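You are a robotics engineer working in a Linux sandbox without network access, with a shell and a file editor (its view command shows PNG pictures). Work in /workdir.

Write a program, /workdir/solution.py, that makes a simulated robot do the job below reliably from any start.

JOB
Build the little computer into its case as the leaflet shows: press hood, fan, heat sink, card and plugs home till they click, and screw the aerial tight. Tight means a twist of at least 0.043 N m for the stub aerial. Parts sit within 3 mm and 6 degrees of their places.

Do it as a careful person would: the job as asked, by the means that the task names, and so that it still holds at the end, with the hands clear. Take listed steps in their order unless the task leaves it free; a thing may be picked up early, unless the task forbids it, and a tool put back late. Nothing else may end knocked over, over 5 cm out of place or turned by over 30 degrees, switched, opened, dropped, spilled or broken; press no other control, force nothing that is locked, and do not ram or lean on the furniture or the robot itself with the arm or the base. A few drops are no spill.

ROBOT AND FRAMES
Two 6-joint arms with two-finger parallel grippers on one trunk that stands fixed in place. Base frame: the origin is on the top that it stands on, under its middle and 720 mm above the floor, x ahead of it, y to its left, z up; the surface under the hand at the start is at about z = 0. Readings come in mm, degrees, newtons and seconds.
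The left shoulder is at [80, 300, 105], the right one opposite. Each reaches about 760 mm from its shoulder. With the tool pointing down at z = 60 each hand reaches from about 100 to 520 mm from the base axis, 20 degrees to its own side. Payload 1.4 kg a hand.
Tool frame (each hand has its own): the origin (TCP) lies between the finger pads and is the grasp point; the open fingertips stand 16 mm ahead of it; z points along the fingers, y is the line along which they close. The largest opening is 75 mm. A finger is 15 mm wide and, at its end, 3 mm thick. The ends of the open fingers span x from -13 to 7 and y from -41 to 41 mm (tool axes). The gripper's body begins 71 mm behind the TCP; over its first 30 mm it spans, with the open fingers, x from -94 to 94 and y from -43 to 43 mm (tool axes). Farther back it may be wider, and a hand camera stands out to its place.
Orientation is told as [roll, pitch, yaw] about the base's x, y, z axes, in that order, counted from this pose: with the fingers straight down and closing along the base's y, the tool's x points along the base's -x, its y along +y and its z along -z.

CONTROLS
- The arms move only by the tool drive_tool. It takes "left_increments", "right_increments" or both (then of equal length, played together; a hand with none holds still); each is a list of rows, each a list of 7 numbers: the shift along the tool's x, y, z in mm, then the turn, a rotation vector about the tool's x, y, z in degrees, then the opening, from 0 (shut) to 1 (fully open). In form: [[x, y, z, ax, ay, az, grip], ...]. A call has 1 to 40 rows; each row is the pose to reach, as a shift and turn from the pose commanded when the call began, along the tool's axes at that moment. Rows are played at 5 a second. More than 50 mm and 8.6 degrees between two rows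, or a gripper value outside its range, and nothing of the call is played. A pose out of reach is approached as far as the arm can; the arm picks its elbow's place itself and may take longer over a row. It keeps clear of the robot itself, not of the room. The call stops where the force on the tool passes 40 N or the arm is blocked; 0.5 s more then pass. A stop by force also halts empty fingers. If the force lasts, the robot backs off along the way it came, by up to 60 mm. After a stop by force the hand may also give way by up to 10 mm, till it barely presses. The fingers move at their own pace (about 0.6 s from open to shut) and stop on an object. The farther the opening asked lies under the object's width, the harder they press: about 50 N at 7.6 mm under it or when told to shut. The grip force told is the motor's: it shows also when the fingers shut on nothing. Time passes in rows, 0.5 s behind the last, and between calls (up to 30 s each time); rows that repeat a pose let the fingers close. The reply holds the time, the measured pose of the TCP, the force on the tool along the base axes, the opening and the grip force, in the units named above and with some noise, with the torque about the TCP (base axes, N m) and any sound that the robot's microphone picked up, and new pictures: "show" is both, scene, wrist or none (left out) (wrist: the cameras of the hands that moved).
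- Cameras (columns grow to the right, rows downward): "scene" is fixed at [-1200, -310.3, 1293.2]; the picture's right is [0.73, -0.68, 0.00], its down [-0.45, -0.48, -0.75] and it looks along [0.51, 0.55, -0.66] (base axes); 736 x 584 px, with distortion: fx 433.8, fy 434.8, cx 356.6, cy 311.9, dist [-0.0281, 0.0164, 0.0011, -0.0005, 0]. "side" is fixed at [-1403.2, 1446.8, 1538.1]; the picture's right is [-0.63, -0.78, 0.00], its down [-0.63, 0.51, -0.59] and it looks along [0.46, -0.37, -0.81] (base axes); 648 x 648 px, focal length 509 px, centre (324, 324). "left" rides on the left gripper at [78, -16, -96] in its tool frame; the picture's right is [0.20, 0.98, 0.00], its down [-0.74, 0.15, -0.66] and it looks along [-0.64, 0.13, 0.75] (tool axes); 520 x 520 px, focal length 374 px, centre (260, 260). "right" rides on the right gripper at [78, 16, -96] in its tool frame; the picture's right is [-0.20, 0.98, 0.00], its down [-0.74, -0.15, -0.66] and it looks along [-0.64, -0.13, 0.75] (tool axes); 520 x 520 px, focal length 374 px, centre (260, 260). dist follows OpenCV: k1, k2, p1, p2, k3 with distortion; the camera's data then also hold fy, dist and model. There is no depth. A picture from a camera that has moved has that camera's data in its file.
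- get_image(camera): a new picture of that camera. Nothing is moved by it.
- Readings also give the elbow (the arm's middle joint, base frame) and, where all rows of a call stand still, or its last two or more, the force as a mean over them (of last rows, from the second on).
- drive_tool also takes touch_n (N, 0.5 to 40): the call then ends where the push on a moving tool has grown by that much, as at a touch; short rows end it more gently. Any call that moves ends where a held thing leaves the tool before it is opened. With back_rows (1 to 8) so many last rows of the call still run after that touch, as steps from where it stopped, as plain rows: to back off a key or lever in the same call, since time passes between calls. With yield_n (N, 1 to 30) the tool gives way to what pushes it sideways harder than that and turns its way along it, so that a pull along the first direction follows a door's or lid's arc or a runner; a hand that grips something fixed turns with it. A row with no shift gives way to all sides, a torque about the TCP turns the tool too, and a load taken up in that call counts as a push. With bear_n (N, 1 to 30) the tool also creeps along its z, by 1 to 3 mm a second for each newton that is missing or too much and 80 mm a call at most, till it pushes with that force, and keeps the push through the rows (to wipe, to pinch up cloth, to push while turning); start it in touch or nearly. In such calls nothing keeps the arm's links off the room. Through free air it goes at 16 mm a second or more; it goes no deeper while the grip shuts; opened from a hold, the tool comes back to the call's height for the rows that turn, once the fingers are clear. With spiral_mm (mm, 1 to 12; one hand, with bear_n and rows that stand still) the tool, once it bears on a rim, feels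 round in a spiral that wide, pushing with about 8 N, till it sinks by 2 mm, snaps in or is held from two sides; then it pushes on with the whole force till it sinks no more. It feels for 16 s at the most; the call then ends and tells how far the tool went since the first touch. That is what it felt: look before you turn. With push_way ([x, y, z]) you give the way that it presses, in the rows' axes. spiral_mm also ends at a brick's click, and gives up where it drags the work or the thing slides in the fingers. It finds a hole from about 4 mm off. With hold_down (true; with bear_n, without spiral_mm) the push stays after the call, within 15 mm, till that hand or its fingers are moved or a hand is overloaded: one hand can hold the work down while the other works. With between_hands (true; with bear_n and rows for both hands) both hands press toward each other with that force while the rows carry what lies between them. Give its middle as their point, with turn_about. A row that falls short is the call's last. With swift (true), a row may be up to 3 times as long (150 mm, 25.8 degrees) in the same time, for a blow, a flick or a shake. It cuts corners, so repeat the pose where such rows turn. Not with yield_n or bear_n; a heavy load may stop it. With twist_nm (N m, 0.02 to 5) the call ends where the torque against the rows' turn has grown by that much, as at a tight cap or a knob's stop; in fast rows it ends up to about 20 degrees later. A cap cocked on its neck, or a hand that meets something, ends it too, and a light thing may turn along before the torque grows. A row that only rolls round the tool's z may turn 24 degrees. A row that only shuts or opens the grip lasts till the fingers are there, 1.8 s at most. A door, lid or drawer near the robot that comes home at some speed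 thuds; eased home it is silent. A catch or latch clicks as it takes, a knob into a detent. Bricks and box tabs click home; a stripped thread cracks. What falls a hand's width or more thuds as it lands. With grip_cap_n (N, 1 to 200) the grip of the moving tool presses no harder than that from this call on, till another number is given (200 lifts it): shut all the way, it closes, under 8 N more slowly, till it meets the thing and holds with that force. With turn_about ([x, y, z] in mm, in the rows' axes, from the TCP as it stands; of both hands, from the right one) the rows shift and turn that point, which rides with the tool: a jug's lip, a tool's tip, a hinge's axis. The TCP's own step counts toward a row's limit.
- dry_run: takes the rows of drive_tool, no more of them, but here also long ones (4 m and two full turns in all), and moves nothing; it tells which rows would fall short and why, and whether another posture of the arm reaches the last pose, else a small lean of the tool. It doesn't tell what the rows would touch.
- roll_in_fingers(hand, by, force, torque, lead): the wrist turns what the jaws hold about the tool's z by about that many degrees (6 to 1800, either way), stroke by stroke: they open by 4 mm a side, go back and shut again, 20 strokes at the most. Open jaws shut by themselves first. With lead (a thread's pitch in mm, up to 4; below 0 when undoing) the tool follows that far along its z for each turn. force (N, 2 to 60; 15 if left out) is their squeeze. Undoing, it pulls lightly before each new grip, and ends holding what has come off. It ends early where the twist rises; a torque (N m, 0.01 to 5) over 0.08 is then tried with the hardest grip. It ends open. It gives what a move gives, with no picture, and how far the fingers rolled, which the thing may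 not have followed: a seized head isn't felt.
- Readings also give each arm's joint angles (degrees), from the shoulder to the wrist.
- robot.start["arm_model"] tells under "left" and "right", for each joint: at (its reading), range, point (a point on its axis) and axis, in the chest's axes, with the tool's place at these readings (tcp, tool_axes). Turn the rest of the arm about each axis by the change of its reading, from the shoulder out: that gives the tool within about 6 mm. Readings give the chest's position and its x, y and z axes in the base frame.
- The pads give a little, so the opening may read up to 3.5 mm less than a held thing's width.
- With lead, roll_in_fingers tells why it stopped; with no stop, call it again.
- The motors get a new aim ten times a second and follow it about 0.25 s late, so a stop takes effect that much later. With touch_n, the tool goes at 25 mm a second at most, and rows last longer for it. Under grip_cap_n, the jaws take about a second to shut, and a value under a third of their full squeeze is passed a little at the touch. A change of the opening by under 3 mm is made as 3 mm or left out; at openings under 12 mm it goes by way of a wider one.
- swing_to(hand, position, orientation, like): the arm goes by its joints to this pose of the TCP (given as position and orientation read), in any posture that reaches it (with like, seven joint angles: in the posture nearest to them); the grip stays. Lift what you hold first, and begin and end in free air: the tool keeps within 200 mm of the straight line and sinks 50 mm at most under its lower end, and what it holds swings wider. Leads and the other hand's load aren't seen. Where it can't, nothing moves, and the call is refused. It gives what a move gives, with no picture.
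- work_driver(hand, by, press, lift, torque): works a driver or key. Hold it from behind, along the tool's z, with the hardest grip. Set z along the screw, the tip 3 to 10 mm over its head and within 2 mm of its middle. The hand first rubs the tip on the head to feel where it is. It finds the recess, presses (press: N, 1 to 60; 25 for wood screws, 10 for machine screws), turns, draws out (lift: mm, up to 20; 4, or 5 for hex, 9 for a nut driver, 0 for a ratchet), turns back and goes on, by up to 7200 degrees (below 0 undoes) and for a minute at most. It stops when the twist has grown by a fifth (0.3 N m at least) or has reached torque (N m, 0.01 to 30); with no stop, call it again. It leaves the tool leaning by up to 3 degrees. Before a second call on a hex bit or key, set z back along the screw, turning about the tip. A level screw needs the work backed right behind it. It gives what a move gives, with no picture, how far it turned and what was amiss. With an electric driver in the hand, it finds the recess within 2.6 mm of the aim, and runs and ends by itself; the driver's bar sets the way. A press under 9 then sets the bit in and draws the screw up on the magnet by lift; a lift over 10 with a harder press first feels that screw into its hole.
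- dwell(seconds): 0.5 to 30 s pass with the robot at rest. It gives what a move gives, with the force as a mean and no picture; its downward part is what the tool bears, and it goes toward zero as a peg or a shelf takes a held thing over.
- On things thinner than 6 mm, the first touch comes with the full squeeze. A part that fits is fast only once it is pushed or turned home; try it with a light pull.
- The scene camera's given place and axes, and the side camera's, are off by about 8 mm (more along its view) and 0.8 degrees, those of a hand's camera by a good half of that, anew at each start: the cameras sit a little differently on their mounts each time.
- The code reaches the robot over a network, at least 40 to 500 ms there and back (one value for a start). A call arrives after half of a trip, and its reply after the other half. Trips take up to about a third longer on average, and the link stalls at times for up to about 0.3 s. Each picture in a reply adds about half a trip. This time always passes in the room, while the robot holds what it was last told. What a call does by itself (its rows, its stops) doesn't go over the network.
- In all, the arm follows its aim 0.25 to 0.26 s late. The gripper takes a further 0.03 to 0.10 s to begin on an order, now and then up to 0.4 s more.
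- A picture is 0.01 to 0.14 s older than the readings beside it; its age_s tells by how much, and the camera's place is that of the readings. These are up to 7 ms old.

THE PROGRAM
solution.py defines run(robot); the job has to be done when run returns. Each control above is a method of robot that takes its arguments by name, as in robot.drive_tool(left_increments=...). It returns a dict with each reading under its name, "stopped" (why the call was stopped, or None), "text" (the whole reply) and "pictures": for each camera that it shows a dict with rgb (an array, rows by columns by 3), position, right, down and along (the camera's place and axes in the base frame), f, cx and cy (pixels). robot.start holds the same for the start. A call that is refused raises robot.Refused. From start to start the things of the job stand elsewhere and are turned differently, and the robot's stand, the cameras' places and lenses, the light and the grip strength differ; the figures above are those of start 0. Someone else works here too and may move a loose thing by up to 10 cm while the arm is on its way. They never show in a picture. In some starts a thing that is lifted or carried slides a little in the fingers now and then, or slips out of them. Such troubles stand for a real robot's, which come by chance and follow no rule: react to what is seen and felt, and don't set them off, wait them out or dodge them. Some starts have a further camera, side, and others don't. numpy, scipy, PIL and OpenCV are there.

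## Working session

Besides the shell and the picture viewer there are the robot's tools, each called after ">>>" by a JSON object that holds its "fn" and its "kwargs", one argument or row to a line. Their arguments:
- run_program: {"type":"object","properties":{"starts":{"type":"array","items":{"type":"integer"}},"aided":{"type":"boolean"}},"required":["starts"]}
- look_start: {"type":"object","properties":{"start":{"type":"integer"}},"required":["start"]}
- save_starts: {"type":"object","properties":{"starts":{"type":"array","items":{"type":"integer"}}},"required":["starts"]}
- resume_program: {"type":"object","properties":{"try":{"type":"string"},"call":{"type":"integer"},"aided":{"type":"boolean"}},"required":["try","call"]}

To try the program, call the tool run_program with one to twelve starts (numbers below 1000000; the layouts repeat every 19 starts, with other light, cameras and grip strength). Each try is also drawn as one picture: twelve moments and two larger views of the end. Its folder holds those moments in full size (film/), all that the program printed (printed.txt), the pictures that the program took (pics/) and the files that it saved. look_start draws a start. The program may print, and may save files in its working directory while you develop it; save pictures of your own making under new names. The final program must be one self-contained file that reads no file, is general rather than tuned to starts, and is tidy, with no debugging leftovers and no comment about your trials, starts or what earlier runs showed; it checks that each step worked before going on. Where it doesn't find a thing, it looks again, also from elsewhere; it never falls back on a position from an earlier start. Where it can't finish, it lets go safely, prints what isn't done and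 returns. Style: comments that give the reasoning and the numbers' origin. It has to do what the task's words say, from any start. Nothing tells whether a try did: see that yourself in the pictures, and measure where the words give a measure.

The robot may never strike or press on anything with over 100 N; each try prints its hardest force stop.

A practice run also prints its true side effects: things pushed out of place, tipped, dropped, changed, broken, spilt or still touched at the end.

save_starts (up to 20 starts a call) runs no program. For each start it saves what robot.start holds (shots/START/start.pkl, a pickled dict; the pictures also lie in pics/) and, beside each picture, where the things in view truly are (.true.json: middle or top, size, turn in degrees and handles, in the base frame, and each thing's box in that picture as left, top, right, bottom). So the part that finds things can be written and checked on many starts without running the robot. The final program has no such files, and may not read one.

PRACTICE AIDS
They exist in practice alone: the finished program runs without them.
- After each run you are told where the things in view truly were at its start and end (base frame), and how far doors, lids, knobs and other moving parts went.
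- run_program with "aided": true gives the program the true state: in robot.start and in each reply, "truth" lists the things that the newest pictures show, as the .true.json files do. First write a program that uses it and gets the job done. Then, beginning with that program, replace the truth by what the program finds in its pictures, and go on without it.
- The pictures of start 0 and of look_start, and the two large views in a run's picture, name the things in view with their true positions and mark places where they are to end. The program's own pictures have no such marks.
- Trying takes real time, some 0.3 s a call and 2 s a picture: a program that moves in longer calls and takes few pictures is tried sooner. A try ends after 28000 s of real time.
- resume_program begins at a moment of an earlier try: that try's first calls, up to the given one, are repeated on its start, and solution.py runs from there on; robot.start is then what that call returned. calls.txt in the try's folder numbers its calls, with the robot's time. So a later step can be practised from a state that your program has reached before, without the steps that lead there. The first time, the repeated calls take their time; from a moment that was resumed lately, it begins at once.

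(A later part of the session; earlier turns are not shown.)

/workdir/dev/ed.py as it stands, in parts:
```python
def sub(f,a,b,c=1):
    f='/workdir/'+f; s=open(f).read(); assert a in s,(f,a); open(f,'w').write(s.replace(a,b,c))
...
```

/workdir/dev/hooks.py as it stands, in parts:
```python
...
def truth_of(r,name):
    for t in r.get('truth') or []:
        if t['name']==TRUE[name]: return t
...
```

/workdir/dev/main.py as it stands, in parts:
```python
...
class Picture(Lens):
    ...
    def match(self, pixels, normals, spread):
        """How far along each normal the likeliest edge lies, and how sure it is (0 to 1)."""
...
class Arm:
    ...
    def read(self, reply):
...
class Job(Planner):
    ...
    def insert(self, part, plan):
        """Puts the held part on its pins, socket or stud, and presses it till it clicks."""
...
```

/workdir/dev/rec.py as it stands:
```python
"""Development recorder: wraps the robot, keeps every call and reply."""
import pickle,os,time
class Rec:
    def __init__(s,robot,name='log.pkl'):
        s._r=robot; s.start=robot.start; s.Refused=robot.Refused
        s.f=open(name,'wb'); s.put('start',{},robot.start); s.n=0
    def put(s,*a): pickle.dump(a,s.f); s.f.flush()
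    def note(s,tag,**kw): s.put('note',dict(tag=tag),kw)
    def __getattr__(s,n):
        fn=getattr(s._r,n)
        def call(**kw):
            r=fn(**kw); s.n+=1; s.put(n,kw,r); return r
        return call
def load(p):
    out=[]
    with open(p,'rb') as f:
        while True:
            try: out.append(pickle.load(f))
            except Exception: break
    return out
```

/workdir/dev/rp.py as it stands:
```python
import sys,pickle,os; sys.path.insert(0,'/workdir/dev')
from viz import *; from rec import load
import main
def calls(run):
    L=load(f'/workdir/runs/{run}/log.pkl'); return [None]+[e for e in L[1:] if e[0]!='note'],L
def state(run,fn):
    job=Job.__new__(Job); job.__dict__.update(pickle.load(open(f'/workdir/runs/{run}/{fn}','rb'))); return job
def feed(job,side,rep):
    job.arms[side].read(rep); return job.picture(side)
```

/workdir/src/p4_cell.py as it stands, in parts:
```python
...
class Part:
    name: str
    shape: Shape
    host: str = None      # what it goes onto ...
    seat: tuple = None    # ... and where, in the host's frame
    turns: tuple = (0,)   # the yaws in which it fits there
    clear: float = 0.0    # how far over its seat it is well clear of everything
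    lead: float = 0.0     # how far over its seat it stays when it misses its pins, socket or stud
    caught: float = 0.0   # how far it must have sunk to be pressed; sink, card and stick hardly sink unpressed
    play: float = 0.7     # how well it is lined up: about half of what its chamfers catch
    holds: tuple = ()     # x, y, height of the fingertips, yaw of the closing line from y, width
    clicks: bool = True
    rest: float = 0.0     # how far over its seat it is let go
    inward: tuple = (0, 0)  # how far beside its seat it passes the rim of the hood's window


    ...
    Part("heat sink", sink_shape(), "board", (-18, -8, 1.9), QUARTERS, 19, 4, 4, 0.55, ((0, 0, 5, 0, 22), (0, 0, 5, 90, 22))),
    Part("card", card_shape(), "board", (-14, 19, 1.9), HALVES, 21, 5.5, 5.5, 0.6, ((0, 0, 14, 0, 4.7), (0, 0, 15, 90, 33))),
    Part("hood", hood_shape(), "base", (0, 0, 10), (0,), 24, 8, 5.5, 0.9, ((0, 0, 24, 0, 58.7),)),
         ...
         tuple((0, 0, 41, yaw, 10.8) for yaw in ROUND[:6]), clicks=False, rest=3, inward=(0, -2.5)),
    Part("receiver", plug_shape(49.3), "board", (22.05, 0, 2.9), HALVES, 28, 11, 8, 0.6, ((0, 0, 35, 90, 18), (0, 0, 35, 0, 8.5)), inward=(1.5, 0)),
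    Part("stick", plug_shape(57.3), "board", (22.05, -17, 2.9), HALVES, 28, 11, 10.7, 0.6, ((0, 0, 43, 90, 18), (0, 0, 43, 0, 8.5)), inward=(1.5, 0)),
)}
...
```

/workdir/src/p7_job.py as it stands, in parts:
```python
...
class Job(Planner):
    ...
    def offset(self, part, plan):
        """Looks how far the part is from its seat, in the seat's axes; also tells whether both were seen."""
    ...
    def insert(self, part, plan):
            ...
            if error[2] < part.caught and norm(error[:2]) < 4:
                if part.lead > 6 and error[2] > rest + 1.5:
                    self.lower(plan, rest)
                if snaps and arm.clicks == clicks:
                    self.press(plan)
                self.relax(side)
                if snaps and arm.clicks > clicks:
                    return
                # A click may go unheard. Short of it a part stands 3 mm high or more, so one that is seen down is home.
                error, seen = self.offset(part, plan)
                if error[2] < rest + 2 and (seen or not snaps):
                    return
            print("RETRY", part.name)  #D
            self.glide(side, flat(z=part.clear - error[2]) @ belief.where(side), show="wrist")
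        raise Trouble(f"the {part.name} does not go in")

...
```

```bash
cd /workdir; cat > dev/_t2.py <<'E'
import sys; sys.path.insert(0,'/workdir/dev')
import re,numpy as np
from rp import *
import hooks
np.set_printoptions(precision=2,suppress=True,linewidth=200)
for run,name in (('039_start281','receiver'),('039_start272','receiver'),('039_start280','card'),('031_start236','stick'),('038_start274','card')):
  C=calls(run)[0]
  L=open(f'/workdir/runs/{run}/verbose.txt',errors='ignore').read().split('\n')
  n=None; print(run)
  for l in L:
    m=re.match(r'   see (\d+) ',l)
    if m: n=int(m[1])
    if l.startswith(('  DIPPED '+name,'  settled '+name)):
        for k in range(n,n-4,-1):
            r=C[k][2]
            if isinstance(r,dict) and r.get('truth'):
                t=hooks.truth_of(r,name); b=hooks.truth_of(r,'board'); print(n,l, t and (t['centre'],t['tilt']), b and (b['centre'],b['tilt'])); break
  del C
E
python dev/_t2.py; cat runs/03[189]_*/verbose.txt | grep -a "^  press" | awk '{print $2}' | sort | uniq -c
```

```text
039_start281
573   DIPPED receiver [0. 0.] [ 0.3 -0.2  8.5 -0.4 -0.5  0.1] ([334.0, -289.0, 54.0], 0) ([338.0, -267.0, 25.0], 0)
580   DIPPED receiver [0. 0.] [ 0.3 -0.6  8.6 -0.2 -0.2  0.1] ([334.0, -290.0, 54.0], 1) ([338.0, -267.0, 25.0], 0)
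590   DIPPED receiver [1. 0.] [ 0.3  0.3  8.6 -0.5 -0.5  0.2] ([335.0, -290.0, 54.0], 1) ([338.0, -267.0, 25.0], 0)
612   DIPPED receiver [-1.  0.] [ 0.3 -0.4  5.3 -0.9 -0.6 -0. ] ([334.0, -289.0, 51.0], 1) ([338.0, -267.0, 25.0], 0)
621   settled receiver True [ 0.2  0.3  0.1  0.1 -0.9 -0.4] ([335.0, -289.0, 45.0], 0) ([339.0, -267.0, 25.0], 0)
039_start272
604   DIPPED receiver [-0.8  0. ] [-0.2  1.3  8.3 -0.1 -0.1  0.2] ([309.0, 94.0, 53.0], 1) ([287.0, 92.0, 25.0], 0)
647   DIPPED receiver [-0.8  0. ] [ 0.4  0.5  5.  -0.5  0.   0.1] ([309.0, 94.0, 49.0], 2) ([287.0, 91.0, 25.0], 0)
656   settled receiver True [ 0.4  0.4  1.9  0.9 -0.3  1. ] ([309.0, 94.0, 45.0], 0) ([287.0, 92.0, 25.0], 0)
039_start280
180   DIPPED card [0. 0.] [ 0.2  0.3  5.6 -0.1 -0.2  0.1] ([251.0, 11.0, 35.0], 1) ([268.0, 27.0, 25.0], 0)
190   DIPPED card [0. 0.] [ 0.2  0.   5.6 -0.1  0.1 -0.2] ([252.0, 11.0, 36.0], 1) ([269.0, 27.0, 25.0], 0)
197   DIPPED card [1. 0.] [ 0.1 -0.1  5.6 -0.2  0.3 -0.2] ([252.0, 11.0, 36.0], 1) ([269.0, 27.0, 25.0], 0)
207   DIPPED card [-1.  0.] [-1.9 -0.4  6.7 -0.3  0.2  0.1] ([252.0, 9.0, 36.0], 1) ([269.0, 27.0, 25.0], 0)
220   DIPPED card [0.  0.9] [-0.8 -1.5  6.8 -0.2  0.3  0.1] ([253.0, 10.0, 37.0], 1) ([268.0, 27.0, 25.0], 0)
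230   DIPPED card [ 0.  -0.9] [ 0.3  0.8  5.8 -0.4 -0.1 -0.2] ([251.0, 10.0, 35.0], 1) ([268.0, 27.0, 25.0], 0)
240   DIPPED card [1.9 0. ] [ 0.7  0.4  5.6 -0.3  0.2 -0.1] ([251.0, 11.0, 35.0], 1) ([268.0, 28.0, 25.0], 0)
259   DIPPED card [-1.9  0. ] [-3.3  0.2  7.  -0.5  0.3 -0.1] ([252.0, 7.0, 37.0], 1) ([268.0, 28.0, 25.0], 0)
272   DIPPED card [1. 1.] [-0.3 -1.   7.1 -0.5  0.2 -0. ] ([252.0, 10.0, 37.0], 1) ([268.0, 28.0, 25.0], 0)
279   DIPPED card [-1. -1.] [-1.6  0.6  6.9 -0.5  0.4  0.1] ([251.0, 9.0, 36.0], 1) ([269.0, 28.0, 25.0], 0)
295   DIPPED card [ 1. -1.] [ 0.6  0.3  5.7 -0.4  0.1 -0.1] ([251.0, 11.0, 35.0], 1) ([268.0, 28.0, 25.0], 0)
311   DIPPED card [-1.  1.] [-1.2 -0.9  6.8 -0.1  0.3  0.2] ([253.0, 9.0, 37.0], 0) ([269.0, 27.0, 25.0], 0)
374   DIPPED card [0. 0.] [ 1.  -0.5  4.2 -0.6  0.1 -0.1] ([251.0, 11.0, 36.0], 3) ([268.0, 27.0, 25.0], 0)
381   settled card True [ 0.2 -0.4 -0.6 -0.1  2.   1. ] ([251.0, 11.0, 31.0], 2) ([268.0, 27.0, 25.0], 0)
031_start236
677   DIPPED stick [-1.2  0. ] [-0.2 -1.2  9.7  0.1  0.1  0.4] ([168.0, 36.0, 60.0], 2) ([187.0, 13.0, 25.0], 0)
697   DIPPED stick [-1.2  0. ] [ 0.  -1.5 10.2 -0.2  0.4  0.5] ([168.0, 36.0, 60.0], 1) ([187.0, 13.0, 25.0], 0)
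717   DIPPED stick [-0.2  0. ] [ 0.2 -0.4 10.3  0.1 -0.1  0.2] ([169.0, 36.0, 60.0], 1) ([187.0, 13.0, 25.0], 0)
740   DIPPED stick [-2.2  0. ] [ 0.2 -2.5  8.8  0.5  0.1  0. ] ([168.0, 34.0, 58.0], 1) ([187.0, 14.0, 25.0], 0)
749   settled stick True [ 0.  -1.2  0.1 -0.3 -0.1 -0.7] ([168.0, 34.0, 49.0], 0) ([187.0, 14.0, 25.0], 0)
038_start274
187   DIPPED card [0. 0.] [ 1.3  0.1  6.7  0.  -0.2  0.1] ([199.0, -7.0, 37.0], 1) ([187.0, 14.0, 25.0], 0)
206   DIPPED card [0. 0.] [-0.1 -0.5  5.6 -0.1 -0.4  0. ] ([198.0, -8.0, 36.0], 1) ([188.0, 14.0, 25.0], 0)
225   DIPPED card [1. 0.] [-0.4 -0.3  5.4 -0.3 -0.3 -0.1] ([197.0, -7.0, 35.0], 1) ([187.0, 14.0, 25.0], 0)
232   settled card True [-0.3 -0.3  0.8 -0.2 -0.   0. ] ([197.0, -7.0, 30.0], 0) ([187.0, 14.0, 25.0], 0)
    219 20
     14 27
      5 34
```

```bash
cd /workdir/dev; cat > _e.py <<'E'
from ed import *
sub('src/p4_cell.py','sink, card and stick hardly sink unpressed','sink, card and plugs hardly sink unpressed')
sub('src/p4_cell.py','HALVES, 21, 5.5, 5.5, 0.6,','HALVES, 21, 5.5, 7.5, 0.6,')
sub('src/p4_cell.py','HALVES, 28, 11, 8, 0.6,','HALVES, 28, 11, 11.5, 0.6,')
sub('src/p4_cell.py','HALVES, 28, 11, 10.7, 0.6,','HALVES, 28, 11, 11.5, 0.6,')
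sub('src/p7_job.py','''                # A click may go unheard. Short of it a part stands 3 mm high or more, so one that is seen down is home.
                error, seen = self.offset(part, plan)
                if error[2] < rest + 2 and (seen or not snaps):
                    return
''','''                # A click may go unheard: a part that has borne the hardest push and is seen down is home.
                error, seen = self.offset(part, plan)
                if (seen and error[2] < 2) if snaps else error[2] < rest + 3:
                    return
''')
E
python _e.py && python build.py dev; cd ..; grep -a -B12 -A6 "^Trouble" runs/039_start278/verbose.txt | grep -av "^   see" | cut -c1-330 | head -50; grep -a -B6 -A3 "^Trouble" runs/039_start276/verbose.txt | grep -av "^   see" | cut -c1-330;  grep -a -B6 -A3 "^Trouble" runs/039_start288/verbose.txt | grep -av "^   see" | cut -c1-330
```

```text
   sight card 0.89 0.68 [ 153. -291.   -1.]
   sight hood 0.78 0.00 [ 273. -333.  356.]
STATE 49 surveyed t 59.4 cpu 11.2
SWAY 0.7
PLAN board right 25.7 35 table -7.0
  hover [  8.52   3.85 -80.03  -0.24   1.78   0.84] [ 0.45  0.65 -0.84  1.16  0.19 -0.12]
  hover [-0.01 -3.59 -2.6   0.36 -0.07  0.1 ] [-0.32 -0.18 -0.12  0.28  0.23 -0.14]
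  hover [-0.81  0.27 -0.47 -0.12 -0.17 -0.22] [ 0.01 -0.08 -0.03 -0.01 -0.14 -0.18]
   DRY right hand would fall short: row 1, 2, 3, 4, 5 (row 1: the arm would meet the robot's body; short by 12.0 mm and 2.0 degrees; no clear posture reaches the last pose from here)
Trouble with the board: the right arm would fall short.
SWAY 0.7
SWAY 0.35
PLAN board left 25.7 20 base -11.0
  hover [ -4.78  -2.54 -63.59   0.08  -1.75   0.04] [ 0.18  0.4   0.13 -0.25 -0.25  0.09]
   DRY left hand would fall short: row 5, 6, 7, 8, 9, 10 (row 5: the arm would meet the robot's body; short by 5.0 mm and 0.0 degrees; no clear posture reaches the last pose from here)
Trouble with the board: the left arm would fall short.
SWAY 0.35
PLAN board right 16 10 table -10.2
  hover [ -1.69  -0.24 -63.5    0.81  -0.53   0.42] [ 0.16  0.25 -0.37 -0.42 -0.09 -0.23]
  hover [ 0.68  2.92  0.05 -0.51  0.09  0.22] [-0.03 -0.25  0.43  0.21  0.02  0.24]
STATE 129 heat_done t 144.5 cpu 18.4
SWAY 0.7
PLAN card right 33 0 board -8.1
  hover [  0.61  -1.4  -53.46   0.22  -0.18   1.73] [ 0.17 -0.55 -0.19 -0.11 -0.77  0.43]
   DRY right hand would fall short: row 6, 7, 8, 9 (row 6: the arm would meet the robot's body; short by 5.0 mm and 0.0 degrees; no clear posture reaches the last pose from here; it does with the tool turned by [-12.0, -9.0, 0.0] degrees about the base axes)
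Trouble with the card: the right arm would fall short.
SWAY 0.7
PLAN card right 4.7 28 table -5.6
  down [ 1.97  0.47 -3.08 -0.17 -0.12  0.33] [-0.01 -0.55  0.23  0.22 -0.   -0.01] [0.1, 0.2, 5.1]
   WIDE board
  lifted 24.6 [ 1.57 -1.05 -3.89 -0.2   0.14  1.05] [ 0.1   0.09  0.28 -0.41 -0.   -0.  ]
STATE 76 boar_picked t 99.0 cpu 14.6
Trouble with the board: no free way for the right arm.
  set down 2 [-1.3  0.9 -0.3  0.2  0.2 -0.1] 8.4
```

>>> {"fn": "run_program", "kwargs": {
  "starts": [319,320,321,322,323,324,325,326,327,328,329,330],
  "aided": true
}}

```text
start 319: the program ran to its end; ended at 752 s after 594 calls; force stops 0; side effects: none; picture: runs/040_start319/film.png
truly, at the start (base frame, mm): case base middle [338.0, -267.0, 12.0], turned -100.0 degrees; computer board middle [94.0, -101.0, 9.0], turned -136.0 degrees; heat sink middle [345.0, -384.0, 9.0], turned 60.0 degrees; servo card middle [341.0, -448.0, 13.0], turned 144.0 degrees; case hood middle [349.0, -32.0, 22.0], turned -69.0 degrees; cooling fan middle [210.0, -206.0, 8.0], turned -173.0 degrees; stub aerial middle [279.0, -473.0, 58.0], turned -91.0 degrees; trackball receiver middle [239.0, -470.0, 37.0], turned -91.0 degrees; memory stick middle [241.0, -414.0, 41.0], turned -91.0 degrees; resin ball middle [427.0, 335.0, 33.0], turned -90.0 degrees; trackball ball middle [149.0, -539.0, 25.0], turned 2.0 degrees; small dish middle [149.0, -539.0, 11.0], turned -100.0 degrees; ball rest middle [427.0, 335.0, 6.0], turned -90.0 degrees; key cap middle [347.0, 270.0, 8.0], turned -90.0 degrees; key cap middle [347.0, 335.0, 8.0], turned -90.0 degrees; key switch middle [287.0, 285.0, 11.0], turned -90.0 degrees
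truly, at the end (base frame, mm): case base middle [338.0, -267.0, 12.0], turned -100.0 degrees; computer board middle [338.0, -267.0, 25.0], turned -100.0 degrees; heat sink middle [334.0, -248.0, 27.0], turned 80.0 degrees; servo card middle [359.0, -256.0, 31.0], turned -98.0 degrees; case hood middle [338.0, -267.0, 32.0], turned -100.0 degrees; cooling fan middle [333.0, -248.0, 56.0], turned 170.0 degrees; stub aerial middle [352.0, -296.0, 71.0], turned -99.0 degrees; trackball receiver middle [335.0, -289.0, 45.0], turned -99.0 degrees; memory stick middle [318.0, -286.0, 49.0], turned -99.0 degrees; key switch middle [287.0, 340.0, 11.0], turned -90.0 degrees; key switch middle [287.0, 285.0, 11.0], turned -90.0 degrees; switch board middle [222.0, 295.0, 7.0], turned -90.0 degrees; plug holder middle [260.0, -443.0, 11.0], turned -91.0 degrees; key cap middle [347.0, 335.0, 8.0], turned -90.0 degrees; key cap middle [347.0, 270.0, 8.0], turned -90.0 degrees; trackball base middle [311.0, 480.0, 36.0], turned -90.0 degrees
plans r0.0 r-5.7 r0.0 r-0.1 r-5.0 r0.0 r-18.5 r-8.7 | retry boar card card card | wide card hood | Done: all parts are in, and the aerial is tight.

start 320: the program ran to its end; ended at 767 s after 632 calls; force stops 0; side effects: none; picture: runs/040_start320/film.png
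truly, at the start (base frame, mm): case base middle [309.0, 2.0, 12.0], turned -72.0 degrees; computer board middle [190.0, 149.0, 9.0], turned 154.0 degrees; heat sink middle [429.0, 179.0, 9.0], turned -139.0 degrees; servo card middle [304.0, -116.0, 13.0], turned 37.0 degrees; case hood middle [396.0, 311.0, 22.0], turned -173.0 degrees; cooling fan middle [388.0, -255.0, 8.0], turned 163.0 degrees; stub aerial middle [267.0, -200.0, 58.0], turned -90.0 degrees; memory stick middle [227.0, -141.0, 41.0], turned -90.0 degrees; wrist rest middle [307.0, 430.0, 12.0], turned 0.0 degrees; small dish middle [232.0, 345.0, 11.0], turned -90.0 degrees; plug holder middle [247.0, -170.0, 11.0], turned -90.0 degrees; trackball ball middle [177.0, -280.0, 25.0], turned 9.0 degrees; small dish middle [177.0, -280.0, 11.0], turned -93.0 degrees; key cap middle [347.0, 520.0, 8.0], turned -90.0 degrees; leaflet middle [575.0, -88.0, 118.0], turned -86.0 degrees; key switch middle [287.0, 535.0, 11.0], turned -90.0 degrees
truly, at the end (base frame, mm): case base middle [309.0, 2.0, 12.0], turned -72.0 degrees; computer board middle [310.0, 3.0, 25.0], turned -72.0 degrees; heat sink middle [296.0, 18.0, 27.0], turned 109.0 degrees; servo card middle [323.0, 22.0, 31.0], turned 108.0 degrees; case hood middle [309.0, 2.0, 32.0], turned -72.0 degrees; cooling fan middle [296.0, 17.0, 56.0], turned 18.0 degrees; stub aerial middle [335.0, -16.0, 71.0], turned -161.0 degrees; trackball receiver middle [317.0, -18.0, 45.0], turned -71.0 degrees; memory stick middle [300.0, -23.0, 49.0], turned -72.0 degrees; small dish middle [232.0, 345.0, 11.0], turned -90.0 degrees; trackball ball middle [177.0, -280.0, 25.0], turned 9.0 degrees; wrist rest middle [307.0, 430.0, 12.0], turned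 0.0 degrees; small dish middle [177.0, -280.0, 11.0], turned -93.0 degrees; plug holder middle [247.0, -169.0, 11.0], turned -91.0 degrees; key switch middle [287.0, 535.0, 11.0], turned -90.0 degrees; key cap middle [347.0, 520.0, 8.0], turned -90.0 degrees
plans l0.0 l-5.7 r-3.4 l-1.8T r-1.7 r-6.1 r-4.0 r-19.8 l-6.0 | retry | wide | Done: all parts are in, and the aerial is tight.

start 321: the program ran to its end; ended at 875 s after 634 calls; force stops 0; side effects: none; picture: runs/040_start321/film.png
truly, at the start (base frame, mm): case base middle [319.0, 64.0, 12.0], turned -94.0 degrees; computer board middle [303.0, 258.0, 9.0], turned -99.0 degrees; heat sink middle [375.0, 227.0, 9.0], turned -37.0 degrees; servo card middle [162.0, 171.0, 13.0], turned -101.0 degrees; case hood middle [460.0, 301.0, 22.0], turned -168.0 degrees; cooling fan middle [217.0, 49.0, 8.0], turned -46.0 degrees; stub aerial middle [277.0, -163.0, 58.0], turned -76.0 degrees; trackball receiver middle [238.0, -171.0, 37.0], turned -76.0 degrees; memory stick middle [224.0, -116.0, 41.0], turned -76.0 degrees; trackball ball middle [208.0, -263.0, 25.0], turned 3.0 degrees; small dish middle [232.0, 395.0, 11.0], turned -90.0 degrees; small dish middle [208.0, -263.0, 11.0], turned -99.0 degrees; wrist rest middle [307.0, 480.0, 12.0], turned 0.0 degrees; plug holder middle [251.0, -139.0, 11.0], turned -76.0 degrees; leaflet middle [559.0, -42.0, 118.0], turned -79.0 degrees; key cap middle [347.0, 570.0, 8.0], turned -90.0 degrees
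truly, at the end (base frame, mm): case base middle [318.0, 63.0, 12.0], turned -95.0 degrees; computer board middle [319.0, 63.0, 25.0], turned -95.0 degrees; heat sink middle [312.0, 82.0, 27.0], turned -95.0 degrees; servo card middle [339.0, 75.0, 31.0], turned -94.0 degrees; case hood middle [318.0, 63.0, 32.0], turned -95.0 degrees; cooling fan middle [312.0, 82.0, 56.0], turned -95.0 degrees; stub aerial middle [334.0, 36.0, 71.0], turned -95.0 degrees; trackball receiver middle [317.0, 41.0, 45.0], turned 85.0 degrees; memory stick middle [300.0, 42.0, 49.0], turned 85.0 degrees; small dish middle [232.0, 395.0, 11.0], turned -90.0 degrees; trackball ball middle [208.0, -263.0, 25.0], turned 3.0 degrees; small dish middle [208.0, -263.0, 11.0], turned -99.0 degrees; wrist rest middle [307.0, 480.0, 12.0], turned 0.0 degrees; plug holder middle [253.0, -138.0, 11.0], turned -75.0 degrees; key switch middle [287.0, 585.0, 11.0], turned -90.0 degrees; key cap middle [347.0, 570.0, 8.0], turned -90.0 degrees
plans l0.0 l-5.7 l0.0 l0.0T l0.0 l-5.0 r-4.4 r-9.7 r-4.7 | retry aeri aeri | wide boar heat card hood | Done: all parts are in, and the aerial is tight.

start 322: the program ran to its end; ended at 701 s after 511 calls; force stops 0; side effects: none; picture: runs/040_start322/film.png
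truly, at the start (base frame, mm): case base middle [258.0, -10.0, 12.0], turned -174.0 degrees; computer board middle [101.0, 115.0, 9.0], turned 54.0 degrees; heat sink middle [137.0, -121.0, 9.0], turned -17.0 degrees; servo card middle [271.0, -294.0, 13.0], turned -169.0 degrees; case hood middle [335.0, 210.0, 22.0], turned -40.0 degrees; cooling fan middle [210.0, -189.0, 8.0], turned 139.0 degrees; stub aerial middle [335.0, -192.0, 58.0], turned -83.0 degrees; trackball receiver middle [295.0, -195.0, 37.0], turned -83.0 degrees; memory stick middle [288.0, -139.0, 41.0], turned -83.0 degrees; wrist rest middle [257.0, 330.0, 12.0], turned 0.0 degrees; key cap middle [297.0, 420.0, 8.0], turned -90.0 degrees; plug holder middle [311.0, -164.0, 11.0], turned -83.0 degrees; leaflet middle [534.0, -153.0, 118.0], turned -97.0 degrees; resin ball middle [377.0, 485.0, 33.0], turned -90.0 degrees; ball rest middle [377.0, 485.0, 6.0], turned -90.0 degrees; trackball ball middle [217.0, -385.0, 25.0], turned 31.0 degrees
truly, at the end (base frame, mm): case base middle [258.0, -10.0, 12.0], turned -174.0 degrees; computer board middle [257.0, -10.0, 25.0], turned -174.0 degrees; heat sink middle [274.0, 0.0, 27.0], turned 7.0 degrees; servo card middle [273.0, -28.0, 31.0], turned -173.0 degrees; case hood middle [258.0, -10.0, 32.0], turned -174.0 degrees; cooling fan middle [275.0, 0.0, 56.0], turned -84.0 degrees; stub aerial middle [233.0, -31.0, 71.0], turned 156.0 degrees; trackball receiver middle [235.0, -13.0, 45.0], turned 7.0 degrees; memory stick middle [233.0, 4.0, 49.0], turned 6.0 degrees; trackball ball middle [217.0, -385.0, 25.0], turned 31.0 degrees; wrist rest middle [257.0, 330.0, 12.0], turned 0.0 degrees; small dish middle [217.0, -385.0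, 11.0], turned -71.0 degrees; key cap middle [297.0, 420.0, 8.0], turned -90.0 degrees; key switch middle [237.0, 435.0, 11.0], turned -90.0 degrees; small dish middle [182.0, 245.0, 11.0], turned -90.0 degrees; switch board middle [172.0, 445.0, 7.0], turned -90.0 degrees
plans l0.0 l-5.7 r0.0 l-2.3 r-5.0 r0.0 r-14.5 r-5.2 | retry | wide boar heat hood fan | Done: all parts are in, and the aerial is tight.

start 323: the program ran to its end; ended at 752 s after 513 calls; force stops 0; side effects: none; picture: runs/040_start323/film.png
truly, at the start (base frame, mm): case base middle [347.0, 18.0, 12.0], turned -91.0 degrees; computer board middle [77.0, 140.0, 9.0], turned 129.0 degrees; heat sink middle [415.0, 247.0, 9.0], turned -121.0 degrees; servo card middle [214.0, 29.0, 13.0], turned 20.0 degrees; case hood middle [297.0, 203.0, 22.0], turned 93.0 degrees; cooling fan middle [159.0, -54.0, 8.0], turned -70.0 degrees; stub aerial middle [311.0, -218.0, 58.0], turned -99.0 degrees; trackball receiver middle [272.0, -209.0, 37.0], turned -99.0 degrees; memory stick middle [281.0, -154.0, 41.0], turned -99.0 degrees; wrist rest middle [307.0, 430.0, 12.0], turned 0.0 degrees; plug holder middle [296.0, -185.0, 11.0], turned -99.0 degrees; small dish middle [232.0, 345.0, 11.0], turned -90.0 degrees; trackball ball middle [221.0, -330.0, 25.0], turned 10.0 degrees; small dish middle [221.0, -330.0, 11.0], turned -92.0 degrees; leaflet middle [533.0, -109.0, 118.0], turned -90.0 degrees; key cap middle [347.0, 520.0, 8.0], turned -90.0 degrees
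truly, at the end (base frame, mm): case base middle [347.0, 18.0, 12.0], turned -91.0 degrees; computer board middle [347.0, 17.0, 25.0], turned -91.0 degrees; heat sink middle [339.0, 36.0, 27.0], turned -91.0 degrees; servo card middle [366.0, 31.0, 31.0], turned -92.0 degrees; case hood middle [347.0, 18.0, 32.0], turned -91.0 degrees; cooling fan middle [339.0, 36.0, 56.0], turned -91.0 degrees; stub aerial middle [365.0, -9.0, 71.0], turned -151.0 degrees; trackball receiver middle [347.0, -5.0, 45.0], turned -89.0 degrees; memory stick middle [330.0, -5.0, 49.0], turned -90.0 degrees; trackball ball middle [221.0, -330.0, 25.0], turned 10.0 degrees; small dish middle [232.0, 345.0, 11.0], turned -90.0 degrees; small dish middle [221.0, -330.0, 11.0], turned -92.0 degrees; wrist rest middle [307.0, 430.0, 12.0], turned 0.0 degrees; plug holder middle [296.0, -185.0, 11.0], turned -99.0 degrees; key switch middle [287.0, 535.0, 11.0], turned -90.0 degrees; key cap middle [347.0, 520.0, 8.0], turned -90.0 degrees
plans l-0.8 l-5.7 l0.0 l-1.0 l-5.0 r-4.0 r-18.1 r-8.1 | retry | wide boar hood rece | Done: all parts are in, and the aerial is tight.

start 324: the program ran to its end; ended at 709 s after 665 calls; force stops 0; side effects: none; picture: runs/040_start324/film.png
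truly, at the start (base frame, mm): case base middle [288.0, -62.0, 12.0], turned -103.0 degrees; computer board middle [90.0, 26.0, 9.0], turned -87.0 degrees; heat sink middle [249.0, 114.0, 9.0], turned 117.0 degrees; servo card middle [148.0, -135.0, 13.0], turned 64.0 degrees; case hood middle [355.0, 101.0, 22.0], turned 152.0 degrees; cooling fan middle [166.0, -46.0, 8.0], turned -168.0 degrees; stub aerial middle [243.0, -259.0, 58.0], turned -104.0 degrees; trackball receiver middle [204.0, -248.0, 37.0], turned -104.0 degrees; memory stick middle [218.0, -193.0, 41.0], turned -104.0 degrees; trackball ball middle [354.0, -361.0, 25.0], turned 16.0 degrees; small dish middle [354.0, -361.0, 11.0], turned -86.0 degrees; wrist rest middle [307.0, 380.0, 12.0], turned 0.0 degrees; small dish middle [232.0, 295.0, 11.0], turned -90.0 degrees; key cap middle [347.0, 470.0, 8.0], turned -90.0 degrees; plug holder middle [231.0, -225.0, 11.0], turned -104.0 degrees; key switch middle [287.0, 485.0, 11.0], turned -90.0 degrees
truly, at the end (base frame, mm): case base middle [289.0, -62.0, 12.0], turned -103.0 degrees; computer board middle [289.0, -62.0, 25.0], turned -103.0 degrees; heat sink middle [285.0, -43.0, 27.0], turned 166.0 degrees; servo card middle [311.0, -53.0, 31.0], turned 77.0 degrees; case hood middle [289.0, -62.0, 32.0], turned -103.0 degrees; cooling fan middle [285.0, -42.0, 56.0], turned 167.0 degrees; stub aerial middle [300.0, -92.0, 71.0], turned -73.0 degrees; trackball receiver middle [284.0, -84.0, 45.0], turned 77.0 degrees; memory stick middle [267.0, -80.0, 49.0], turned 77.0 degrees; wrist rest middle [307.0, 380.0, 12.0], turned 0.0 degrees; small dish middle [232.0, 295.0, 11.0], turned -90.0 degrees; trackball ball middle [354.0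, -361.0, 25.0], turned 16.0 degrees; small dish middle [354.0, -361.0, 11.0], turned -86.0 degrees; plug holder middle [231.0, -225.0, 11.0], turned -104.0 degrees; key switch middle [287.0, 485.0, 11.0], turned -90.0 degrees; key cap middle [347.0, 470.0, 8.0], turned -90.0 degrees
plans r-4.0T r0.0 l-5.7 r0.0 l0.0T r0.0 r-5.0 r0.0 r-13.1 r-8.0 | retry | wide boar hood base stic | Done: all parts are in, and the aerial is tight.

start 325: the program ran to its end; ended at 604 s after 504 calls; force stops 0; side effects: none; picture: runs/040_start325/film.png
truly, at the start (base frame, mm): case base middle [305.0, 17.0, 12.0], turned -1.0 degrees; computer board middle [170.0, 184.0, 9.0], turned -71.0 degrees; heat sink middle [117.0, 58.0, 9.0], turned -34.0 degrees; servo card middle [350.0, -176.0, 13.0], turned 155.0 degrees; case hood middle [450.0, 308.0, 22.0], turned 88.0 degrees; cooling fan middle [216.0, -222.0, 8.0], turned -62.0 degrees; stub aerial middle [255.0, -139.0, 58.0], turned -85.0 degrees; trackball receiver middle [215.0, -141.0, 37.0], turned -85.0 degrees; memory stick middle [210.0, -85.0, 41.0], turned -85.0 degrees; trackball ball middle [347.0, -312.0, 25.0], turned -2.0 degrees; small dish middle [347.0, -312.0, 11.0], turned -104.0 degrees; small dish middle [232.0, 395.0, 11.0], turned -90.0 degrees; wrist rest middle [307.0, 480.0, 12.0], turned 0.0 degrees; plug holder middle [233.0, -111.0, 11.0], turned -85.0 degrees; key cap middle [347.0, 570.0, 8.0], turned -90.0 degrees; leaflet middle [589.0, 7.0, 118.0], turned -96.0 degrees
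truly, at the end (base frame, mm): case base middle [305.0, 17.0, 12.0], turned -1.0 degrees; computer board middle [304.0, 17.0, 25.0], turned -1.0 degrees; heat sink middle [286.0, 9.0, 27.0], turned 0.0 degrees; case hood middle [305.0, 17.0, 32.0], turned -1.0 degrees; cooling fan middle [286.0, 9.0, 56.0], turned 88.0 degrees; stub aerial middle [330.0, 34.0, 71.0], turned -151.0 degrees; memory stick middle [326.0, -1.0, 49.0], turned 0.0 degrees; small dish middle [232.0, 395.0, 11.0], turned -90.0 degrees; trackball ball middle [347.0, -312.0, 25.0], turned -2.0 degrees; small dish middle [347.0, -312.0, 11.0], turned -104.0 degrees; wrist rest middle [307.0, 480.0, 12.0], turned 0.0 degrees; key switch middle [287.0, 585.0, 11.0], turned -90.0 degrees; key cap middle [347.0, 570.0, 8.0], turned -90.0 degrees; plug holder middle [233.0, -112.0, 11.0], turned -85.0 degrees; switch board middle [222.0, 595.0, 7.0], turned -90.0 degrees; key switch middle [287.0, 640.0, 11.0], turned -90.0 degrees
plans l0.0 l-5.7 r0.0 l0.0 r-6.1 r-4.0 r-18.0 r-8.3 | retry | wide hood rece | Done: all parts are in, and the aerial is tight.

start 326: the program ran to its end; ended at 672 s after 705 calls; force stops 0; side effects: none; picture: runs/040_start326/film.png
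truly, at the start (base frame, mm): case base middle [328.0, -59.0, 12.0], turned 72.0 degrees; computer board middle [212.0, 98.0, 9.0], turned 114.0 degrees; heat sink middle [133.0, -240.0, 9.0], turned 24.0 degrees; servo card middle [255.0, -199.0, 13.0], turned -174.0 degrees; case hood middle [377.0, 143.0, 22.0], turned -61.0 degrees; cooling fan middle [182.0, -151.0, 8.0], turned -61.0 degrees; stub aerial middle [321.0, -328.0, 58.0], turned -86.0 degrees; trackball receiver middle [281.0, -329.0, 37.0], turned -86.0 degrees; memory stick middle [277.0, -273.0, 41.0], turned -86.0 degrees; wrist rest middle [307.0, 330.0, 12.0], turned 0.0 degrees; plug holder middle [299.0, -300.0, 11.0], turned -86.0 degrees; key cap middle [347.0, 420.0, 8.0], turned -90.0 degrees; trackball ball middle [331.0, -426.0, 25.0], turned 39.0 degrees; small dish middle [331.0, -426.0, 11.0], turned -63.0 degrees; leaflet middle [552.0, -179.0, 118.0], turned -87.0 degrees; small dish middle [232.0, 245.0, 11.0], turned -90.0 degrees
truly, at the end (base frame, mm): case base middle [328.0, -59.0, 12.0], turned 72.0 degrees; computer board middle [328.0, -60.0, 25.0], turned 72.0 degrees; case hood middle [328.0, -59.0, 32.0], turned 72.0 degrees; cooling fan middle [330.0, -79.0, 56.0], turned -107.0 degrees; stub aerial middle [318.0, -29.0, 71.0], turned -138.0 degrees; trackball receiver middle [334.0, -39.0, 45.0], turned 72.0 degrees; memory stick middle [350.0, -44.0, 49.0], turned 72.0 degrees; wrist rest middle [307.0, 330.0, 12.0], turned 0.0 degrees; plug holder middle [298.0, -300.0, 11.0], turned -86.0 degrees; trackball ball middle [331.0, -426.0, 25.0], turned 39.0 degrees; switch board middle [222.0, 445.0, 7.0], turned -90.0 degrees; small dish middle [331.0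, -426.0, 11.0], turned -63.0 degrees; small dish middle [232.0, 245.0, 11.0], turned -90.0 degrees; key cap middle [347.0, 420.0, 8.0], turned -90.0 degrees; key cap middle [347.0, 485.0, 8.0], turned -90.0 degrees; resin ball middle [427.0, 485.0, 33.0], turned -90.0 degrees
plans r0.0 r-21.4 r0.0 l0.0T l0.0T r0.0 r-5.0 r-3.5 r-11.0 r-9.4 | retry | wide card fan rece | Trouble with the hood: the hood is not where it was. Done: all parts are in, and the aerial is tight.

start 327: the program ran to its end; ended at 671 s after 501 calls; force stops 0; side effects: none; picture: runs/040_start327/film.png
truly, at the start (base frame, mm): case base middle [152.0, -57.0, 12.0], turned 107.0 degrees; computer board middle [205.0, 189.0, 9.0], turned 73.0 degrees; heat sink middle [318.0, 150.0, 9.0], turned -54.0 degrees; servo card middle [314.0, 73.0, 13.0], turned 52.0 degrees; case hood middle [390.0, 264.0, 22.0], turned 69.0 degrees; cooling fan middle [335.0, -31.0, 8.0], turned 18.0 degrees; stub aerial middle [325.0, -169.0, 58.0], turned -96.0 degrees; trackball receiver middle [285.0, -162.0, 37.0], turned -96.0 degrees; memory stick middle [291.0, -107.0, 41.0], turned -96.0 degrees; trackball ball middle [337.0, -336.0, 25.0], turned -6.0 degrees; small dish middle [337.0, -336.0, 11.0], turned -108.0 degrees; wrist rest middle [307.0, 380.0, 12.0], turned 0.0 degrees; small dish middle [232.0, 295.0, 11.0], turned -90.0 degrees; key cap middle [347.0, 470.0, 8.0], turned -90.0 degrees; leaflet middle [548.0, -141.0, 118.0], turned -79.0 degrees; plug holder middle [308.0, -137.0, 11.0], turned -96.0 degrees
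truly, at the end (base frame, mm): case base middle [153.0, -57.0, 12.0], turned 107.0 degrees; computer board middle [153.0, -57.0, 25.0], turned 107.0 degrees; heat sink middle [165.0, -72.0, 27.0], turned -163.0 degrees; servo card middle [138.0, -76.0, 31.0], turned -74.0 degrees; case hood middle [153.0, -57.0, 32.0], turned 107.0 degrees; cooling fan middle [165.0, -72.0, 56.0], turned 17.0 degrees; stub aerial middle [128.0, -37.0, 71.0], turned 166.0 degrees; trackball receiver middle [146.0, -36.0, 45.0], turned -73.0 degrees; memory stick middle [163.0, -31.0, 49.0], turned -73.0 degrees; trackball ball middle [337.0, -336.0, 25.0], turned -6.0 degrees; wrist rest middle [307.0, 380.0, 12.0], turned 0.0 degrees; small dish middle [232.0, 295.0, 11.0], turned -90.0 degrees; small dish middle [337.0, -336.0, 11.0], turned -108.0 degrees; key switch middle [287.0, 485.0, 11.0], turned -90.0 degrees; key cap middle [347.0, 470.0, 8.0], turned -90.0 degrees; switch board middle [222.0, 495.0, 7.0], turned -90.0 degrees
plans l0.0 l-5.7 l0.0 l-3.9 l-5.0 r0.0 r-12.1 r-4.2 | retry | wide boar heat card hood fan aeri | Done: all parts are in, and the aerial is tight.

start 328: the program ran to its end; ended at 592 s after 514 calls; force stops 0; side effects: none; picture: runs/040_start328/film.png
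truly, at the start (base frame, mm): case base middle [301.0, -321.0, 12.0], turned 83.0 degrees; computer board middle [354.0, -171.0, 9.0], turned 49.0 degrees; heat sink middle [132.0, -152.0, 9.0], turned 59.0 degrees; servo card middle [144.0, -402.0, 13.0], turned 165.0 degrees; case hood middle [444.0, -30.0, 22.0], turned 84.0 degrees; cooling fan middle [203.0, -253.0, 8.0], turned 54.0 degrees; stub aerial middle [207.0, -561.0, 58.0], turned -76.0 degrees; trackball receiver middle [168.0, -568.0, 37.0], turned -76.0 degrees; memory stick middle [154.0, -514.0, 41.0], turned -76.0 degrees; resin ball middle [427.0, 235.0, 33.0], turned -90.0 degrees; ball rest middle [427.0, 235.0, 6.0], turned -90.0 degrees; key cap middle [347.0, 235.0, 8.0], turned -90.0 degrees; trackball base middle [311.0, 380.0, 36.0], turned -90.0 degrees; key switch middle [287.0, 240.0, 11.0], turned -90.0 degrees; leaflet middle [549.0, -361.0, 118.0], turned -88.0 degrees; key cap middle [347.0, 170.0, 8.0], turned -90.0 degrees
truly, at the end (base frame, mm): case base middle [301.0, -321.0, 12.0], turned 83.0 degrees; computer board middle [301.0, -321.0, 25.0], turned 83.0 degrees; servo card middle [280.0, -333.0, 31.0], turned -97.0 degrees; case hood middle [301.0, -321.0, 32.0], turned 83.0 degrees; cooling fan middle [307.0, -340.0, 56.0], turned 82.0 degrees; stub aerial middle [286.0, -293.0, 71.0], turned 83.0 degrees; trackball receiver middle [303.0, -299.0, 45.0], turned -99.0 degrees; memory stick middle [320.0, -301.0, 49.0], turned -96.0 degrees; trackball base middle [311.0, 380.0, 36.0], turned -90.0 degrees; key switch middle [287.0, 240.0, 11.0], turned -90.0 degrees; key cap middle [347.0, 235.0, 8.0], turned -90.0 degrees; wheel sensor middle [285.0, 525.0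, 27.0], turned -90.0 degrees; switch board middle [222.0, 195.0, 7.0], turned -90.0 degrees; key switch middle [287.0, 185.0, 11.0], turned -90.0 degrees; resin ball middle [427.0, 235.0, 33.0], turned -90.0 degrees; plug holder middle [180.0, -537.0, 11.0], turned -76.0 degrees
plans r-0.3 r-5.7 r-5.7 r-4.8 r-6.0 r0.0 r-10.9 r-2.1 | retry | wide hood fan stic | Done: all parts are in, and the aerial is tight.

start 329: the program ran to its end; ended at 626 s after 619 calls; force stops 0; side effects: none; picture: runs/040_start329/film.png
truly, at the start (base frame, mm): case base middle [288.0, 92.0, 12.0], turned 6.0 degrees; computer board middle [195.0, 214.0, 9.0], turned 19.0 degrees; heat sink middle [150.0, 33.0, 9.0], turned 28.0 degrees; servo card middle [319.0, -56.0, 13.0], turned -3.0 degrees; case hood middle [366.0, 329.0, 22.0], turned -88.0 degrees; cooling fan middle [102.0, -128.0, 8.0], turned 94.0 degrees; stub aerial middle [275.0, -198.0, 58.0], turned -102.0 degrees; trackball receiver middle [236.0, -188.0, 37.0], turned -102.0 degrees; memory stick middle [248.0, -133.0, 41.0], turned -102.0 degrees; trackball ball middle [392.0, -305.0, 25.0], turned 26.0 degrees; small dish middle [392.0, -305.0, 11.0], turned -76.0 degrees; wrist rest middle [307.0, 430.0, 12.0], turned 0.0 degrees; small dish middle [232.0, 345.0, 11.0], turned -90.0 degrees; plug holder middle [261.0, -165.0, 11.0], turned -102.0 degrees; key cap middle [347.0, 520.0, 8.0], turned -90.0 degrees; leaflet middle [548.0, 52.0, 118.0], turned -90.0 degrees
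truly, at the end (base frame, mm): case base middle [288.0, 92.0, 12.0], turned 6.0 degrees; computer board middle [287.0, 92.0, 25.0], turned 6.0 degrees; heat sink middle [270.0, 82.0, 27.0], turned 6.0 degrees; case hood middle [288.0, 92.0, 32.0], turned 6.0 degrees; cooling fan middle [270.0, 82.0, 56.0], turned 95.0 degrees; stub aerial middle [311.0, 112.0, 71.0], turned -143.0 degrees; trackball receiver middle [309.0, 94.0, 45.0], turned 7.0 degrees; memory stick middle [310.0, 77.0, 49.0], turned 6.0 degrees; small dish middle [232.0, 345.0, 11.0], turned -90.0 degrees; wrist rest middle [307.0, 430.0, 12.0], turned 0.0 degrees; trackball ball middle [392.0, -305.0, 25.0], turned 26.0 degrees; small dish middle [392.0, -305.0, 11.0], turned -76.0 degrees; key switch middle [287.0, 535.0, 11.0], turned -90.0 degrees; plug holder middle [261.0, -165.0, 11.0], turned -103.0 degrees; key cap middle [347.0, 520.0, 8.0], turned -90.0 degrees; switch board middle [222.0, 545.0, 7.0], turned -90.0 degrees
plans l0.0 l-5.7 l-0.5 l0.0 l-9.0 l-5.0 r-8.0 r-16.8 r-8.1 | retry | wide boar rece | Trouble with the fan: the fan is not where it was. Done: all parts are in, and the aerial is tight.

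start 330: the program ran to its end; ended at 651 s after 637 calls; force stops 0; side effects: none; picture: runs/040_start330/film.png
truly, at the start (base frame, mm): case base middle [276.0, 92.0, 12.0], turned -173.0 degrees; computer board middle [81.0, 111.0, 9.0], turned -52.0 degrees; heat sink middle [408.0, 99.0, 9.0], turned 108.0 degrees; servo card middle [169.0, -56.0, 13.0], turned -117.0 degrees; case hood middle [337.0, 233.0, 22.0], turned 11.0 degrees; cooling fan middle [403.0, -216.0, 8.0], turned -134.0 degrees; stub aerial middle [357.0, -109.0, 58.0], turned -109.0 degrees; trackball receiver middle [320.0, -94.0, 37.0], turned -109.0 degrees; memory stick middle [338.0, -41.0, 41.0], turned -109.0 degrees; trackball ball middle [245.0, -212.0, 25.0], turned 8.0 degrees; small dish middle [245.0, -212.0, 11.0], turned -94.0 degrees; small dish middle [232.0, 395.0, 11.0], turned -90.0 degrees; wrist rest middle [307.0, 480.0, 12.0], turned 0.0 degrees; plug holder middle [348.0, -74.0, 11.0], turned -109.0 degrees; key cap middle [347.0, 570.0, 8.0], turned -90.0 degrees; leaflet middle [578.0, 38.0, 118.0], turned -87.0 degrees
truly, at the end (base frame, mm): case base middle [276.0, 92.0, 12.0], turned -173.0 degrees; computer board middle [275.0, 92.0, 25.0], turned -173.0 degrees; heat sink middle [292.0, 103.0, 27.0], turned -173.0 degrees; servo card middle [292.0, 75.0, 31.0], turned 6.0 degrees; case hood middle [276.0, 92.0, 32.0], turned -173.0 degrees; cooling fan middle [293.0, 102.0, 56.0], turned -83.0 degrees; stub aerial middle [252.0, 71.0, 71.0], turned -113.0 degrees; trackball receiver middle [254.0, 90.0, 45.0], turned -173.0 degrees; memory stick middle [251.0, 106.0, 49.0], turned -174.0 degrees; small dish middle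 [232.0, 395.0, 11.0], turned -90.0 degrees; trackball ball middle [245.0, -212.0, 25.0], turned 8.0 degrees; wrist rest middle [307.0, 480.0, 12.0], turned 0.0 degrees; small dish middle [245.0, -212.0, 11.0], turned -94.0 degrees; key cap middle [347.0, 570.0, 8.0], turned -90.0 degrees; switch board middle [222.0, 595.0, 7.0], turned -90.0 degrees; plug holder middle [348.0, -74.0, 11.0], turned -109.0 degrees
plans r-4.5 l-5.7 l0.0 l0.0T l0.0 r-5.6T l-5.5 r-4.0 l-18.5 l-8.1 | retry | wide boar heat fan base | Done: all parts are in, and the aerial is tight.
```

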